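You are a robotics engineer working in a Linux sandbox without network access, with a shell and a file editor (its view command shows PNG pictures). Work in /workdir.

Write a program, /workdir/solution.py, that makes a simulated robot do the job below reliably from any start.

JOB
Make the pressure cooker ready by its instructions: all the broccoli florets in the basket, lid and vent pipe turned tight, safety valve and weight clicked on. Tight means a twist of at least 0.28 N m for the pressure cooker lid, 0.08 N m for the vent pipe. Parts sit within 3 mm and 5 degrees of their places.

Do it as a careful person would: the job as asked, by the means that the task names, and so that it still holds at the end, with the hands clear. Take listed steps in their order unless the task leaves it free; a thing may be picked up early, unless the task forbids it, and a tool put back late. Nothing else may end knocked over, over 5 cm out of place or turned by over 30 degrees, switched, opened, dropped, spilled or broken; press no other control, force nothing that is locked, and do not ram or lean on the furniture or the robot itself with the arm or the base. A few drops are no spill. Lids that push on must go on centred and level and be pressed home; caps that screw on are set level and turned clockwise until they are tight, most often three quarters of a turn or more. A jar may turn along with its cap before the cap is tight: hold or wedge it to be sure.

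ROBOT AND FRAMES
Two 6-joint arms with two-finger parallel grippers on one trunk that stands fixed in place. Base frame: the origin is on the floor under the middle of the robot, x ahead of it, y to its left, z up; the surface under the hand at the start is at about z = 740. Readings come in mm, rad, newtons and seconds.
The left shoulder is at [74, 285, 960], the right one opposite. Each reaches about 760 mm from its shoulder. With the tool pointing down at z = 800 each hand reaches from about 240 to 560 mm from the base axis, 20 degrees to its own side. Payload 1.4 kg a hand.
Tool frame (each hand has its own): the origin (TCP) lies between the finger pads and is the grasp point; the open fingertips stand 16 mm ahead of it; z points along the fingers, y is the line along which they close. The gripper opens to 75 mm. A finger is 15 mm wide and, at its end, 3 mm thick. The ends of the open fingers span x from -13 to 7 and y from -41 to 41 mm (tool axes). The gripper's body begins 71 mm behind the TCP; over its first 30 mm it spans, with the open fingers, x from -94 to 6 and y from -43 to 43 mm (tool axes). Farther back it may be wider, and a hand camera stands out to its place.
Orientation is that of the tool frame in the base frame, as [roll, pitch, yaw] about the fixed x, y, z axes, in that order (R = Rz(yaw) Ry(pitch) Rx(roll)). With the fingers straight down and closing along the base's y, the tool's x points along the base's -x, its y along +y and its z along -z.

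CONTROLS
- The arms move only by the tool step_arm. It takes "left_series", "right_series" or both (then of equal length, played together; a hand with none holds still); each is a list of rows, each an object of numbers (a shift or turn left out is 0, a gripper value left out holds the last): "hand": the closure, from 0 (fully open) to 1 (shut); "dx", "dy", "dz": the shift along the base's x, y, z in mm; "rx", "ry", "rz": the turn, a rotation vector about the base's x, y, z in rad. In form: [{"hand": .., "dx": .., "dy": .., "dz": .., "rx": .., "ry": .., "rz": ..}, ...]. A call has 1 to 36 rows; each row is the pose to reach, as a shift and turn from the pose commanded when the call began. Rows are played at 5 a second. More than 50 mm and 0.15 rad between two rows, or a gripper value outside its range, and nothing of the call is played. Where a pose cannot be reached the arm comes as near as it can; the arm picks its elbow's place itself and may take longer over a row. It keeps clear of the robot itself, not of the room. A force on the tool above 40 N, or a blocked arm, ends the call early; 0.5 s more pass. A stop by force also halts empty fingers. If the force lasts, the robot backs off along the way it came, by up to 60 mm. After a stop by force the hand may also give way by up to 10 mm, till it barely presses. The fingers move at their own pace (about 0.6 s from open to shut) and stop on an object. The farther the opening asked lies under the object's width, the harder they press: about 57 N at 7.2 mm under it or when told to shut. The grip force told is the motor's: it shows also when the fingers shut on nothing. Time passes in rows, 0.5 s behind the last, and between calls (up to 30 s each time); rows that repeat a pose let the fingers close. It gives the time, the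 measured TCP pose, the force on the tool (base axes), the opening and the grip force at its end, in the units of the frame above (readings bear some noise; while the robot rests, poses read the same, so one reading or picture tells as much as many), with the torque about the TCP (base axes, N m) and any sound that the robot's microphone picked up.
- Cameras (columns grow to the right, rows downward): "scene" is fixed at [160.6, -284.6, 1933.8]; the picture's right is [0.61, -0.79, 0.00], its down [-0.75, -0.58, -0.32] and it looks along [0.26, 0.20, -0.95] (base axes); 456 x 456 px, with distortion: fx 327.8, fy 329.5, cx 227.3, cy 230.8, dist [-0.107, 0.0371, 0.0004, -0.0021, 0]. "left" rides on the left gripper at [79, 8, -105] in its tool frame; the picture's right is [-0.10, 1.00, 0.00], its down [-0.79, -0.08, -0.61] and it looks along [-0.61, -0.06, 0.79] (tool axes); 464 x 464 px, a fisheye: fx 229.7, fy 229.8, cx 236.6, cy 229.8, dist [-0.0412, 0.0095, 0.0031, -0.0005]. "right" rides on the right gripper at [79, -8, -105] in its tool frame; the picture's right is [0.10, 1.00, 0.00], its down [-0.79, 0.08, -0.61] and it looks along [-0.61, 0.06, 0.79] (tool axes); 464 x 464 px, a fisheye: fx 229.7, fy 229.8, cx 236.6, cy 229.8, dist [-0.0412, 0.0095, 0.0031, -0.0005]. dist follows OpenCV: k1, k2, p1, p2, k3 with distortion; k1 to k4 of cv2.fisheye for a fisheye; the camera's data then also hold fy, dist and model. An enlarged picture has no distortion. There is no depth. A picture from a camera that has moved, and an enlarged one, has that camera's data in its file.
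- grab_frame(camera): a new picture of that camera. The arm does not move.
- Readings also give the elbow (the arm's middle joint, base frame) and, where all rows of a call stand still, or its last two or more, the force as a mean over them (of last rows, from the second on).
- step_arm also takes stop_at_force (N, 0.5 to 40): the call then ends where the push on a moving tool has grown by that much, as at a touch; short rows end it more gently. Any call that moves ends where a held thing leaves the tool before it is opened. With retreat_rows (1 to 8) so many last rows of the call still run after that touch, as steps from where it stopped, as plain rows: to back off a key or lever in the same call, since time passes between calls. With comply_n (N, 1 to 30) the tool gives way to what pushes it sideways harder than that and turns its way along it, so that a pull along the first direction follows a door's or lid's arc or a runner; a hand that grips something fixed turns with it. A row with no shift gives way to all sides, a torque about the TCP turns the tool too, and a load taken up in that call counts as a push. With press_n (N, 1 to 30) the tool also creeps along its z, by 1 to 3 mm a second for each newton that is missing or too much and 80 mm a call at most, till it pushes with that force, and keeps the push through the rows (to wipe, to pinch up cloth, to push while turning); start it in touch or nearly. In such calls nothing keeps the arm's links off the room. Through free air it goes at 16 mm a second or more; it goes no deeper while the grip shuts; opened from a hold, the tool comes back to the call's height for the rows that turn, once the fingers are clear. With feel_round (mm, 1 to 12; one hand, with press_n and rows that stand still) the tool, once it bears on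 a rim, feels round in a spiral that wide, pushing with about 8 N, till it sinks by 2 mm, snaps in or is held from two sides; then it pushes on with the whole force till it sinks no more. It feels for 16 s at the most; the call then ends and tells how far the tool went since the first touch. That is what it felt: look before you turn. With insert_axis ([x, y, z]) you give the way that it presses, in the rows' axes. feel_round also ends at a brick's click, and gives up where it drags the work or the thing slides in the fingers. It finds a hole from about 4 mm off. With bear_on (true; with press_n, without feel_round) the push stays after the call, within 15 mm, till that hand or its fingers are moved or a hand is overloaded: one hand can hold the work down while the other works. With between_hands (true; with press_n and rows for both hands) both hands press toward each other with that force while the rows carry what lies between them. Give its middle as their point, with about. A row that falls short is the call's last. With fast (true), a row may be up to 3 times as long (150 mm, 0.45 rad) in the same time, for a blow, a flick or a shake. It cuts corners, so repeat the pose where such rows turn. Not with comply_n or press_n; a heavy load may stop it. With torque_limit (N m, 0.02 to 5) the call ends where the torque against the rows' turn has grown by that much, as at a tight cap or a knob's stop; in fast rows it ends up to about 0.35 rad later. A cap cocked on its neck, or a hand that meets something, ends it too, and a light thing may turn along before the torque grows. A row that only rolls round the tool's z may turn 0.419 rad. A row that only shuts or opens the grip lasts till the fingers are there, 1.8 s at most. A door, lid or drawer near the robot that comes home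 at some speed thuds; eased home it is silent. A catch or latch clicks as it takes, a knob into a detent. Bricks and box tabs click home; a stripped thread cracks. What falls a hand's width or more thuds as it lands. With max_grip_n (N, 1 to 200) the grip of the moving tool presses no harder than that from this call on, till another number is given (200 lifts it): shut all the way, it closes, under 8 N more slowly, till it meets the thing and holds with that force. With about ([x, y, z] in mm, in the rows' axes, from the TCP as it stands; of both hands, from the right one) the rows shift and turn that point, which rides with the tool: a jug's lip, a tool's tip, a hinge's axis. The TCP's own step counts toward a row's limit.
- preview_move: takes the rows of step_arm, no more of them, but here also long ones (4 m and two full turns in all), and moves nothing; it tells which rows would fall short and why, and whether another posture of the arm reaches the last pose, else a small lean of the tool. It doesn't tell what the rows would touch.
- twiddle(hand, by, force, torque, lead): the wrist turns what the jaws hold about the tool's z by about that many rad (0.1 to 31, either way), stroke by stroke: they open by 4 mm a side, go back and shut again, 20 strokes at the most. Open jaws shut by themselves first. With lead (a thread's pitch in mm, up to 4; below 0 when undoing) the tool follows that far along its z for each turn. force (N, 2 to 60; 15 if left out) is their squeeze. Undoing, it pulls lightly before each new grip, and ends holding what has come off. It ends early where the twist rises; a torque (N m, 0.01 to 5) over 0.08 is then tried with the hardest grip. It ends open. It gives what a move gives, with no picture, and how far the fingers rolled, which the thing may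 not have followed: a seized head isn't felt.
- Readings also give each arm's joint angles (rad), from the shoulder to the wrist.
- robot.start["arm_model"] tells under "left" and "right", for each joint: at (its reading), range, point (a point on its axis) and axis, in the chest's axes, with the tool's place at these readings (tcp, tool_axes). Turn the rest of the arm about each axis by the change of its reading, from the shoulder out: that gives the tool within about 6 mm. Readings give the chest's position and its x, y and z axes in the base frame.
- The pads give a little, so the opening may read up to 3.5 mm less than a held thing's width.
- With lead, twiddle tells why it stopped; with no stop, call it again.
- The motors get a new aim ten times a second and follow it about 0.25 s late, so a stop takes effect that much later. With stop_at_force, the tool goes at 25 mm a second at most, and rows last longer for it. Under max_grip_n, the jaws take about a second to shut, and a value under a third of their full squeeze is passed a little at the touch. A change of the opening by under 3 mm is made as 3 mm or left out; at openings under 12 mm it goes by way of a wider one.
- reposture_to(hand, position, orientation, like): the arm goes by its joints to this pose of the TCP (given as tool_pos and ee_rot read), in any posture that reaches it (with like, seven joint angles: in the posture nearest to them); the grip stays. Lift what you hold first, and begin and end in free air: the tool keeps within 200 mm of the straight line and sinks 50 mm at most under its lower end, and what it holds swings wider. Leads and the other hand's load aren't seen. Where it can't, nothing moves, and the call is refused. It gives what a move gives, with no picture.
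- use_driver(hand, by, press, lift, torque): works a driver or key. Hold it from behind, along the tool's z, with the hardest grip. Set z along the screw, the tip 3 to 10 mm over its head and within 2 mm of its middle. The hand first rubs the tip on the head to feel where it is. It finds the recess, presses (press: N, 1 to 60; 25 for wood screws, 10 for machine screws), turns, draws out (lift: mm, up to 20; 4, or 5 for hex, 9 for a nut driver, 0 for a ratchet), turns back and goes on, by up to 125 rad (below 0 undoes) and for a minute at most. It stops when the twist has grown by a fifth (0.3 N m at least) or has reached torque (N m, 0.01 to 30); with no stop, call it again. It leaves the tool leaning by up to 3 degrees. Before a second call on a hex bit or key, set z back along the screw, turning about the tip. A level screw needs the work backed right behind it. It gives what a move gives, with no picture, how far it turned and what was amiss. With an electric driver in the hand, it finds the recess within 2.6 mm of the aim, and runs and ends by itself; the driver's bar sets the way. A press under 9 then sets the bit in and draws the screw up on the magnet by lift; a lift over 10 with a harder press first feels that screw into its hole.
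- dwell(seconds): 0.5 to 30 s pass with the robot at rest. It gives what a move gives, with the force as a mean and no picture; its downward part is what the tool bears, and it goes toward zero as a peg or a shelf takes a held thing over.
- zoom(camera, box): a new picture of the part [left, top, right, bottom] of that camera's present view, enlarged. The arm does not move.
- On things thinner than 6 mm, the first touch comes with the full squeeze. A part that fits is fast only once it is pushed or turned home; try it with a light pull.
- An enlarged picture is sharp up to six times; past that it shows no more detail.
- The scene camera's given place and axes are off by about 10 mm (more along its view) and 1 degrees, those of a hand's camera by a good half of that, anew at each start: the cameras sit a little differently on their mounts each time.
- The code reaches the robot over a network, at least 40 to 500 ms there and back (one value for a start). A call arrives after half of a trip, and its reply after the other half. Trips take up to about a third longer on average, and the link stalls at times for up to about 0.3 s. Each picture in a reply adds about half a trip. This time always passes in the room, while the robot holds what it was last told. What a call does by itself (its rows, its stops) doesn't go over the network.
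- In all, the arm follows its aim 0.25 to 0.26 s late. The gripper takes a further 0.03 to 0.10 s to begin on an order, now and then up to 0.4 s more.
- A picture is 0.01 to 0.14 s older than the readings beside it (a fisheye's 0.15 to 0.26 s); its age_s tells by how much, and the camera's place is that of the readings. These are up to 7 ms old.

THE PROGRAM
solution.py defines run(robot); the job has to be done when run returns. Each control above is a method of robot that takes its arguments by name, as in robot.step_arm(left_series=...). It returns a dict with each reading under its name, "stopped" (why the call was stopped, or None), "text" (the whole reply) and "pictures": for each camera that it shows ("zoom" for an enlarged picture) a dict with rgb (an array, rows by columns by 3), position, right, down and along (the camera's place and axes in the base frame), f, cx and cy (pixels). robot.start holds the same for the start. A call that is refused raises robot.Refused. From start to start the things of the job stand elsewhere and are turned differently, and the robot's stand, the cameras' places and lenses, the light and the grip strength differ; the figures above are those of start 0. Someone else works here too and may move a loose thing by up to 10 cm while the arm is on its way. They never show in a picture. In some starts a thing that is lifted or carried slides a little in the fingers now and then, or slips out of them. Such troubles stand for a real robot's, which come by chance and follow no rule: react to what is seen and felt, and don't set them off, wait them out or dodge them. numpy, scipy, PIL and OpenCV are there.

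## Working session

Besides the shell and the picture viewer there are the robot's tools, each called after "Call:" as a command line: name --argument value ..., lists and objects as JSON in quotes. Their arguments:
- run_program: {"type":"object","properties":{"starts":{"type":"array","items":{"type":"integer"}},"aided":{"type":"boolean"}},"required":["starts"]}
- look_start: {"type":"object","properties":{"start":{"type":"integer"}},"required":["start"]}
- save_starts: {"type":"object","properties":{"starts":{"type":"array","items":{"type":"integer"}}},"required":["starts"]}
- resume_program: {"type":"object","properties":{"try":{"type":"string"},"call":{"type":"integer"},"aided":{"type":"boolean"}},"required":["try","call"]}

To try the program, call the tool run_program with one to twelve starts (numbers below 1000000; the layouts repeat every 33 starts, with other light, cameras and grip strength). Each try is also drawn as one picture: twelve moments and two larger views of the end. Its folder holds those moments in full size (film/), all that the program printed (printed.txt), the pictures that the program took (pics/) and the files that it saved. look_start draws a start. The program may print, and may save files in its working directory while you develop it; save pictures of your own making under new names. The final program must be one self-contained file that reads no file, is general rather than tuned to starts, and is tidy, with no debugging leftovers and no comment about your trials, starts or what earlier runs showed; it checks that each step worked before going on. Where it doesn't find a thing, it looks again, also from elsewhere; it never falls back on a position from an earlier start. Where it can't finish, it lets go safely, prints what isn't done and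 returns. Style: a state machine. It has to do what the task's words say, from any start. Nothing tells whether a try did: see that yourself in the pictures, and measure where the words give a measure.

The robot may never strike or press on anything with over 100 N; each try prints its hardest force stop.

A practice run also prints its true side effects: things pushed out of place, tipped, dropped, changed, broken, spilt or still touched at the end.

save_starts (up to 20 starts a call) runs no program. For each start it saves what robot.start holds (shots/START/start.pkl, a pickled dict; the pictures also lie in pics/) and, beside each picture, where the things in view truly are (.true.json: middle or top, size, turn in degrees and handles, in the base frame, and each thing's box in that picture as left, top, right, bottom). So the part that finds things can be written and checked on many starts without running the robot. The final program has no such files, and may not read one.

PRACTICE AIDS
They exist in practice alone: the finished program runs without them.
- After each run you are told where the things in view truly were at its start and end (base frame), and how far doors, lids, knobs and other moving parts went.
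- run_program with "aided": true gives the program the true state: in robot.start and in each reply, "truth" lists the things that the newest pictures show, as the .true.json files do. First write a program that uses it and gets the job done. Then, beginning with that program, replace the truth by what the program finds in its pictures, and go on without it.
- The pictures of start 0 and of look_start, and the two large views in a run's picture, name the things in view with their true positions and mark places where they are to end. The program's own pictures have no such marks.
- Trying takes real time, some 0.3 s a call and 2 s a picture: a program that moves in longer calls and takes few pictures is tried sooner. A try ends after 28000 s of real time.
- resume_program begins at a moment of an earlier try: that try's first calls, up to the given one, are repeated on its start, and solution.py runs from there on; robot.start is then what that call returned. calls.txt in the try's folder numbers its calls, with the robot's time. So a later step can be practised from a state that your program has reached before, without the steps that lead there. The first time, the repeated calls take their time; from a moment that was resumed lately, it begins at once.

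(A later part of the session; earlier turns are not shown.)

```bash
cd /workdir && ls dev dev/src && wc dev/src/*
```

```text
dev:
base.py
build.sh
cam.py
dbg.py
e1.py
e10.py
e11.py
e12.py
e13.py
e2.py
e3.py
e4.py
e5.py
e6.py
e7.py
e8.py
e9.py
fingercal.py
geo.py
ld.py
mk.sh
mont.py
plot.py
prof.py
refit.py
see.py
src
st.py
sub.py
why.py

dev/src:
00_head.py
10_geom.py
20_kin.py
30_view.py
35_fit.py
40_parts.py
45_things.py
50_arm.py
55_calib.py
57_search.py
60_plan.py
70_bench.py
80_job.py
    21    102    601 dev/src/00_head.py
   115    375   3002 dev/src/10_geom.py
   118    956   6471 dev/src/20_kin.py
    94    448   4320 dev/src/30_view.py
   195   1251   9800 dev/src/35_fit.py
   111    561   4549 dev/src/40_parts.py
   403   2391  17942 dev/src/45_things.py
   272   1548  13737 dev/src/50_arm.py
    54    360   3054 dev/src/55_calib.py
   206   1286  10709 dev/src/57_search.py
   164   1280   9762 dev/src/60_plan.py
   320   1737  16609 dev/src/70_bench.py
   523   2913  27465 dev/src/80_job.py
  2596  15208 128021 total
```

```bash
cd /workdir && cat dev/src/45_things.py
```

```text
# ---------------------------------------------------------------- the things and how each is seen and held

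SOLID = -1000.0
STEEL, WOOD, RUBBER = (-0.9, -0.24), (-0.3, 1.0), (-3.0, -0.75)
ALL_ROUND = rad(np.arange(0, 360, 10))


def grip(point, depth, lean, yaw=0.0):
    """The tool's pose when it pinches the point that far ahead of the TCP. Leaning forward raises its heel."""
    axes = tool_axes(rad(yaw), rad(lean))
    return pose(point - depth * axes[:, 2], axes)


def is_lying(frame):
    return tilt_of(frame) > rad(45)


class Thing:
    """A part, and where it was last seen. Its frame has the origin under its middle and z up.

    posts are upright tubes (x, y, inner and outer radius, top) that stand for it in planning.
    Its edges are fitted about the point at the pivot's height. The fingers open to "opening" to take it and to
    "release" to let go, and read a "width" while they hold it.
    """
    name, radius, top, pivot = "", 0.0, 0.0, 0.0
    width, opening, release, squeeze = (0.0, 0.0), FULL_OPENING, FULL_OPENING, 60.0
    leans, speed = (0, 10, -10, 20, -20, 30, -30, 38, 45), 50.0
    symmetry = ALL_ROUND
    small, bands, edges, seated_edges = False, None, None, None
    least_score, tilting, swinging = 0.4, 0.02, 0.06

    def __init__(self):
        self.frame, self.level, self.mark, self.fitted = None, TABLE, object(), False
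        self.wound, self.clicked = 0.0, False

    @property
    def place(self):
        return self.frame[:3, 3]

    @property
    def middle(self):
        return apply(self.frame, self.pivot * UP)

    @property
    def plumb(self):
        """Its frame, set upright about its middle unless it lies on its side."""
        if is_lying(self.frame):
            return self.frame
        return turned(self.frame, turn_onto(self.frame[:3, 2], UP), self.middle)

    @property
    def bottom(self):
        """The height of what it rests on."""
        return self.place[2]

    def posts(self):
        return [(0, 0, SOLID, self.radius, self.top)]

    def obstacles(self):
        posts = np.array(self.posts(), float)
        posts[:, :2] = apply(self.frame, posts[:, :3] * [1, 1, 0])[:, :2]
        posts[:, 4] += self.place[2]
        return posts

    def balls(self):
        """Balls in the thing's frame that stand for it while it is carried."""
        if self.small:
            return np.array([[0, 0, self.top / 2, max(self.radius, self.top / 2), 0]])
        middles = np.vstack([circle(self.radius - 5, 5, 24), circle(self.radius / 2, 5, 8)])
        return np.column_stack([middles, np.tile([5.0, 0.0], (len(middles), 1))])

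    def hull(self, margin=0.0):
        return apply(self.frame, turned_body([(self.radius + margin, 0), (self.radius + margin, self.top)], count=16))

    def solids(self):
        """Convex bodies that cover what the thing hides."""
        return [self.hull(2.0)]

    def grips(self):
        """Grips in the thing's frame, what speaks against each, and what against using it to put the thing in place."""
        return [(self.grip(lean), 0.0, self.unfitness(lean)) for lean in self.leans]

    def unfitness(self, lean):
        return 0.0

    def stances(self, frame):
        """The frames that a thing in this frame might as well have."""
        return spun(frame, self.symmetry)

    def motion_since(self, before):
        """How the thing has moved from that frame. A round thing's turn about its own axis does not count."""
        frame = self.frame
        if self.symmetry is ALL_ROUND:
            frame = pose(self.place, levelled(before, frame[:3, 2])[:3, :3])
        return frame @ inverse(before)

    def rests(self, spot):
        """The frames in which the thing may be set down on a spot."""
        return spun(spot, np.arange(0, 2 * np.pi / len(self.symmetry) - 0.01, rad(40)))

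    def find_turn(self, views, frame):
        return frame

    def measure(self, view, spread, seated=False):
        """The thing's frame by that picture, if it is within about that spread of where it was."""
        freedom = leeway(spread, min(spread / 2, 3 + spread / 4), min(self.tilting, 0.02) if seated else self.tilting)
        found = fit(view, seated and self.seated_edges or self.edges, self.plumb, freedom, spread, self.pivot)
        if found.score > self.least_score + 0.8 * max(0.3 - found.seen, 0) and found.seen > 0.12:
            return found.frame


def turn_by_contrast(views, frame, angles, inside, outside, colour):
    """The frame turned to where the points inside differ most from those outside in that colour."""
    frames, gains = spun(frame, angles), np.zeros(len(angles))
    for view in views:
        pixels = [view.project(np.array([apply(one, points) for one in frames])) for points in (inside, outside)]
        change = np.sum((view.sample(view.sharp, pixels[1]) - view.sample(view.sharp, pixels[0])) * colour, -1)
        gains += np.mean(np.clip(change, -0.3, 1.0) * view.shows(pixels[0]) * view.shows(pixels[1]), 1)
    return frames[np.argmax(ndimage.gaussian_filter1d(gains, 2, mode="wrap"))]


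class Pot(Thing):
    name, radius, top, pivot = "pot", 92.0, 114.0, 112.0
    width, opening, release = (11.0, 24.0), 42.0, 42.0
    tilting = 0.01
    bands = [(55, 112, *STEEL)]
    edges = staticmethod(pot_edges)

    def posts(self):
        return [(0, 0, 77, 92, 114)] + [(x, y, SOLID, 16, 87) for x in (-107, 107) for y in (-11, 11)]

    def hull(self, margin=0.0):
        handles = [(x, y, z) for x in (-124 - margin, 124 + margin) for y in (-26, 26) for z in (68, 88)]
        return np.vstack([super().hull(margin), apply(self.frame, handles)])

    def grips(self):
        brim = np.array([0, 84.5, 109])
        return [(turned(grip(brim, 2, lean, yaw), turn([rad(-skew), 0, 0]), brim), skew / 5, 0.0)
                for lean in (0, 15, 30) for yaw in (0, 180) for skew in (0, 10, 20, 30, 38)]

    def find_turn(self, views, frame):
        frames = spun(frame, rad(np.arange(-90, 90, 4)))
        fits = [[fit(view, handle_edges, one, leeway(2, 1, 0.005, 0.03)) for view in views] for one in frames]
        return frames[np.argmax([sum(found.score * found.seen ** 0.5 for found in some) for some in fits])]


class Trivet(Thing):
    name, radius, top, pivot = "trivet", 73.0, 25.0, 23.0
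    width, opening, release = (0.8, 6.5), 20.0, 14.0
    symmetry = rad([0, 120, 240])
    bands = [(45, 23, *WOOD), (85, 23, *WOOD), (70.5, 23, -0.75, 0.2)]
    edges, seated_edges = staticmethod(trivet_edges), staticmethod(seated_trivet_edges)

    def posts(self):
        return [(0, 0, SOLID, 11, 25), (0, 0, 68, 73, 25)]

    def solids(self):
        return []

    def grips(self):
        inward = [(grip([-26, 0, 21], 7, lean), 0.0, 0.0 if 0 < lean < 20 else np.inf)
                  for lean in (10, 16, 4, 25, 35, 45, -15)]
        return inward + [(grip([-40, 0, 21], 7, lean, 180), 2.0, np.inf) for lean in (0, 15, 30, 45)]

    def find_turn(self, views, frame):
        spokes = spun(np.eye(4), self.symmetry)
        inside, outside = (np.vstack([apply(spoke, [(-out, side, 24) for out in range(18, 62, 4) for side in sides])
                                      for spoke in spokes]) for sides in ((0, 0), (-7, 7)))
        return turn_by_contrast(views, frame, rad(np.arange(-60, 60, 1.0)), inside, outside, GREY)

    def measure(self, view, spread, seated=False):
        frame = super().measure(view, spread, seated)
        return frame if frame is None else self.find_turn([view], frame)


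class Basket(Thing):
    name, radius, top, pivot = "basket", 73.0, 74.0, 40.0
    width, opening, release = (13.0, 22.0), 42.0, 32.0
    bands = [(50, 40, *STEEL), (85, 40, *WOOD)]
    edges, seated_edges = staticmethod(basket_edges), staticmethod(seated_basket_edges)

    def posts(self):
        return [(0, 0, SOLID, 10, 74), (0, 0, 66, 73, 40)]

    def grip(self, lean):
        return grip([0, 0, 65], 5, lean)

    def solids(self):
        return [apply(self.frame, turned_body(profile, count=24)) for profile in ([(75, 0), (75, 41)], [(11, 40), (11, 76)])]


class Ring(Thing):
    name, radius, top, pivot = "ring", 87.0, 9.0, 4.5
    width, opening, release, squeeze = (3.0, 12.0), 26.0, 17.0, 25.0
    tilting = 0.06
    bands = [(83.5, 4.5, *RUBBER)]
    edges = staticmethod(ring_edges)

    def posts(self):
        return [(0, 0, 80, 87, 9)]

    def solids(self):
        hoops = np.stack([apply(self.frame, circle(radius, height, 36)) for radius in (78, 89) for height in (-1, 10)], 1)
        return np.concatenate([hoops, np.roll(hoops, 1, 0)], 1)

    def grips(self):
        return [(grip([0, 83.5, 4.5], 13.5 + lean / 15, lean, yaw), lean / 8, 0.0)
                for lean in (0, 15, 30) for yaw in (0, 180)]


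class Lid(Thing):
    name, radius, top, pivot = "lid", 98.0, 58.0, 14.0
    width, opening, release = (36.0, 49.0), 66.0, 60.0
    leans = (0, 10, -10, 20, 30, 38, 45, 52)
    bands = [(60, 24, *STEEL), (110, 14, *WOOD)]
    edges = staticmethod(lid_edges)

    def posts(self):
        return [(0, 0, SOLID, 23, 58), (0, 0, SOLID, 76, 25), (0, 0, SOLID, 98, 16)]

    def solids(self):
        return [apply(self.frame, turned_body([(radius + 2, 0), (radius + 2, top + 1)], count=24))
                for _, _, _, radius, top in self.posts()]

    def grip(self, lean):
        return grip([0, 0, 47], 3, lean)

    def unfitness(self, lean):
        """A hand that leans sees little of the pot past the lid, and sags the more."""
        return 0.6 * max(lean - 10, 0) + 15.0 * (lean > 30)

    def find_turn(self, views, frame):
        """By the socket's dark hole or the red valve in it, and by the brass pipe on the stud."""
        marks = ((SOCKET, 34.5, 2.5, 8.5), (SOCKET, 46, 4, 17), (STUD, 36, 5, 16))
        inside = np.vstack([circle(radius, height, 12, centre) for centre, height, radius, _ in marks])
        outside = np.vstack([circle(radius, height, 12, centre) for centre, height, _, radius in marks])
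        colours = np.repeat([(0.45, 0.35, 0), (-1.2, 1.7, -0.5), (0, -1.5, 1.5)], 12, 0)
        return turn_by_contrast(views, frame, rad(np.arange(0, 360, 1.0)), inside, outside, colours)


class FarLid(Lid):
    """The lid where it can only be dragged: the hand lies low and the fingertips just get round knob, socket or stud."""
    width, opening, release, speed = (4.0, 49.0), 70.0, 70.0, 30.0
    symmetry = [0.0]
    edges = staticmethod(far_lid_edges)

    def grips(self):
        return ([(grip([0, 0, 50], depth, lean, yaw), depth / 4, np.inf)
                 for lean in (50, 55, 59, 63, 67) for depth in (6, 11, 15) for yaw in range(0, 360, 10)]
                + [(grip([boss[0], 0, 33], 14, lean, facing + yaw), 8 + abs(yaw) / 10, np.inf)
                   for boss, facing in ((SOCKET, 0), (STUD, 180)) for lean in (52, 57, 60) for yaw in range(-40, 41, 10)])


class FarthestLid(FarLid):
    """The lid beyond even that reach. The hand lies on its side and nips the knob, clear of socket and stud."""
    width, opening, release, speed = (16.0, 33.0), 36.0, 38.0, 20.0

    def grips(self):
        grips = []
        for lean, side, yaw, half in itertools.product((70, 75), (-1, 1), range(30, 126, 5), (0, 180)):
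            axes = tool_axes(rad(90 * side), rad(lean), 0.0)
            tool = pose([-16.5, 0, 30.5] + axes @ [0, np.sign(axes[2, 1]) * self.opening / 2, -FINGERTIP], axes)
            drawback = 25 + (75 - lean) / 2 + max(abs(yaw - 78) - 35, 0) / 4
            grips.append((spun(np.eye(4), [rad(half - side * yaw)])[0] @ tool, drawback, np.inf))
        return grips


class Floret(Thing):
    """It lies on its side, with the origin under its head and x pointing away from its stem."""
    name, radius, top, pivot, small = "floret", 30.0, 41.0, 21.0, True
    width, opening, release, squeeze = (24.0, 58.0), 68.0, 58.0, 12.0
    symmetry = [0.0]
    area = (500, 3200)

    @staticmethod
    def coloured(tint):
        return (tint[..., 0] < -0.36) & (tint[..., 1] > 0.1)

    def posts(self):
        return [(0, 0, SOLID, 14, 41), (0, 12, SOLID, 12, 35), (0, -12, SOLID, 12, 35), (-26, 0, SOLID, 11, 28)]

    def measure(self, view, spread):
        """A view from the side tells little about the floret's distance and heading: if it has not moved, it keeps them."""
        trust, frames = np.array([1, 1, 4 if self.fitted else 100]), []
        middle = np.r_[self.place[:2], self.level + self.pivot]
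        for _, pixels in blobs(view, self, middle[2]):
            light = view.sharp[pixels[:, 1].astype(int), pixels[:, 0].astype(int), 1]
            stem = light > np.mean(np.percentile(light, [30, 95]))
            ray = view.rays(pixels[~stem].mean(0))
            head = view.eye + ray * (trust * ray @ (middle - view.eye)) / (trust * ray @ ray)
            at_rest = self.fitted and flat_distance(head, middle) < 14
            ahead = self.frame[:3, 0] if at_rest else head - view.on_level(pixels[stem].mean(0), head[2])
            if norm(head - middle) < 2 * spread + 10:
                frames.append(pose([*head[:2], self.level], turn(heading(ahead) * UP)))
        return min(frames, key=lambda frame: flat_distance(frame[:3, 3], middle), default=None)

    def grips(self):
        yaws = (0, 20, -20, 40, -40, 65, -65, 90, -90, 120, -120, 155, -155, 180)
        return [(grip([-9 * np.sin(rad(yaw)) ** 2, 0, 20], 7, lean, yaw), 14 * abs(np.sin(rad(yaw))) ** 1.5 + 4 * (lean > 30), 0.0)
                for lean in (0, 12, -12, 25, -25, 40) for yaw in yaws]


class Fitting(Thing):
    """A small part that goes onto the lid upright. It may be found lying, at one of a few tilts, the steadiest last."""
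    small, twists, tilts = True, [0.0], [np.pi / 2]
    leans = (0, 15, -15, 30, 40, 45, 50, 55, -35, -40, -45, -50, 75, -75, 90, -90, 105, -105, 120, -120)

    @property
    def bottom(self):
        return apply(self.frame, self.body)[:, 2].min()

    def obstacles(self):
        if not is_lying(self.frame):
            return super().obstacles()
        middle = apply(self.frame, self.top / 2 * UP)
        return np.array([[*middle[:2], SOLID, np.hypot(self.radius, self.top / 2), self.level + 2 * self.radius]])

    def unfitness(self, lean):
        return np.inf if lean else 0.0

    def stances(self, frame):
        if not is_lying(frame):
            return super().stances(frame)
        return spun(frame, np.arctan2(frame[2, 1], frame[2, 0]) + rad([0, 15, -15, 180, 165, 195]))

    def lying(self, spot, yaw, tilt):
        """Its frame when it lies with its middle over the spot."""
        axes = turn(yaw * UP) @ turn([0, tilt, 0]) @ turn(rad(30) * UP)
        return pose(spot - self.top / 2 * toward(yaw) - (self.body @ axes[2]).min() * UP, axes)

    def rests(self, spot):
        yaws = rad(np.arange(0, 360, 45)) if is_lying(self.frame) else []
        return [spot] + [self.lying(spot[:3, 3], yaw, self.tilts[-1]) for yaw in yaws]

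    def measure(self, view, spread):
        """Tried in each way that it may rest on a level surface, and then as if it leant on something."""
        spot = np.r_[apply(self.frame, self.top / 2 * UP)[:2], (self.level + self.bottom) / 2]
        guesses = list(spun(raised(self.plumb, spot[2] - self.bottom), self.twists))
        yaws = [heading(self.frame[:, 2])] if is_lying(self.frame) else []
        if not self.fitted:
            patches = [place for place, _ in blobs(view, self, self.level + self.radius)]
            spot = np.r_[min(patches, key=lambda one: flat_distance(one, spot), default=spot)[:2], self.level]
            guesses, yaws, spread = list(spun(pose(spot), self.twists)), rad(np.arange(0, 360, 30)), 7
        guesses += [self.lying(spot, yaw, tilt) for yaw in yaws for tilt in self.tilts]
        found = max((fit(view, self.edges, guess, leeway(spread, 3 + spread / 10, 0.025, 0.2), spread, self.pivot)
                     for guess in guesses), key=lambda one: one.score)
        leaning = fit(view, self.edges, found.frame, leeway(3, 3, 0.2, 0.2), 3, self.pivot)
        found = leaning if leaning.score > found.score + 0.08 else found
        if found.score > self.least_score and found.seen > 0.3:
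            return found.frame


class Valve(Fitting):
    name, radius, top, pivot = "safety valve", 9.0, 20.0, 14.0
    body = np.vstack([VALVE_STEM, VALVE_CAP])
    width, opening, release = (14.0, 20.5), 38.0, 30.0
    area, swinging = (170, 700), 0.005
    depth, least_depth = 4.5, 0.8
    edges, seated_edges = staticmethod(valve_edges), staticmethod(seated_valve_edges)

    @staticmethod
    def coloured(tint):
        return tint[..., 0] > 0.42

    def grip(self, lean):
        return grip([0, 0, 14], 11.5 + abs(lean) / 50, lean)


class Weight(Fitting):
    name, radius, top, pivot = "weight", 15.0, 33.0, 22.0
    body = np.vstack([WEIGHT_BODY, WEIGHT_CAP, WEIGHT_KNOB])
    width, opening, release = (26.0, 32.5), 50.0, 42.0
    area, depth, least_depth = (330, 1500), 13.0, 6.5
    edges = staticmethod(weight_edges)

    @staticmethod
    def coloured(tint):
        warmth = tint[..., 0] + tint[..., 1]
        return (warmth < -0.15) & (warmth + 0.4 * tint[..., 2] < -0.42) & (tint[..., 2] < -0.25) & (tint[..., 0] > -0.4)

    def grip(self, lean):
        return grip([0, 0, 13], 8, lean)


class Pipe(Fitting):
    name, radius, top, pivot = "vent pipe", 10.0, 32.0, 12.0
    body, tilts = np.vstack([PIPE_NUT, PIPE_TUBE]), rad([90, 101.5])
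    width, opening, release = (5.0, 21.5), 32.0, 26.0
    area, twists, least_score = (130, 800), rad([0, 20, -20]), 0.33
    depth, least_depth = 5.3, 2.6
    edges = staticmethod(pipe_edges)

    @staticmethod
    def coloured(tint):
        return (tint[..., 1] > 0.31) & (np.abs(tint[..., 0]) < 0.25)

    def grip(self, lean):
        """By the tube from its end, and by the nut from the side."""
        if abs(lean) > 60:
            return grip([0, 0, 6], 11.5, lean)
        return grip([0, 0, 24], max(8 + abs(lean) / 20, 11 - abs(lean) / 10), lean)
```

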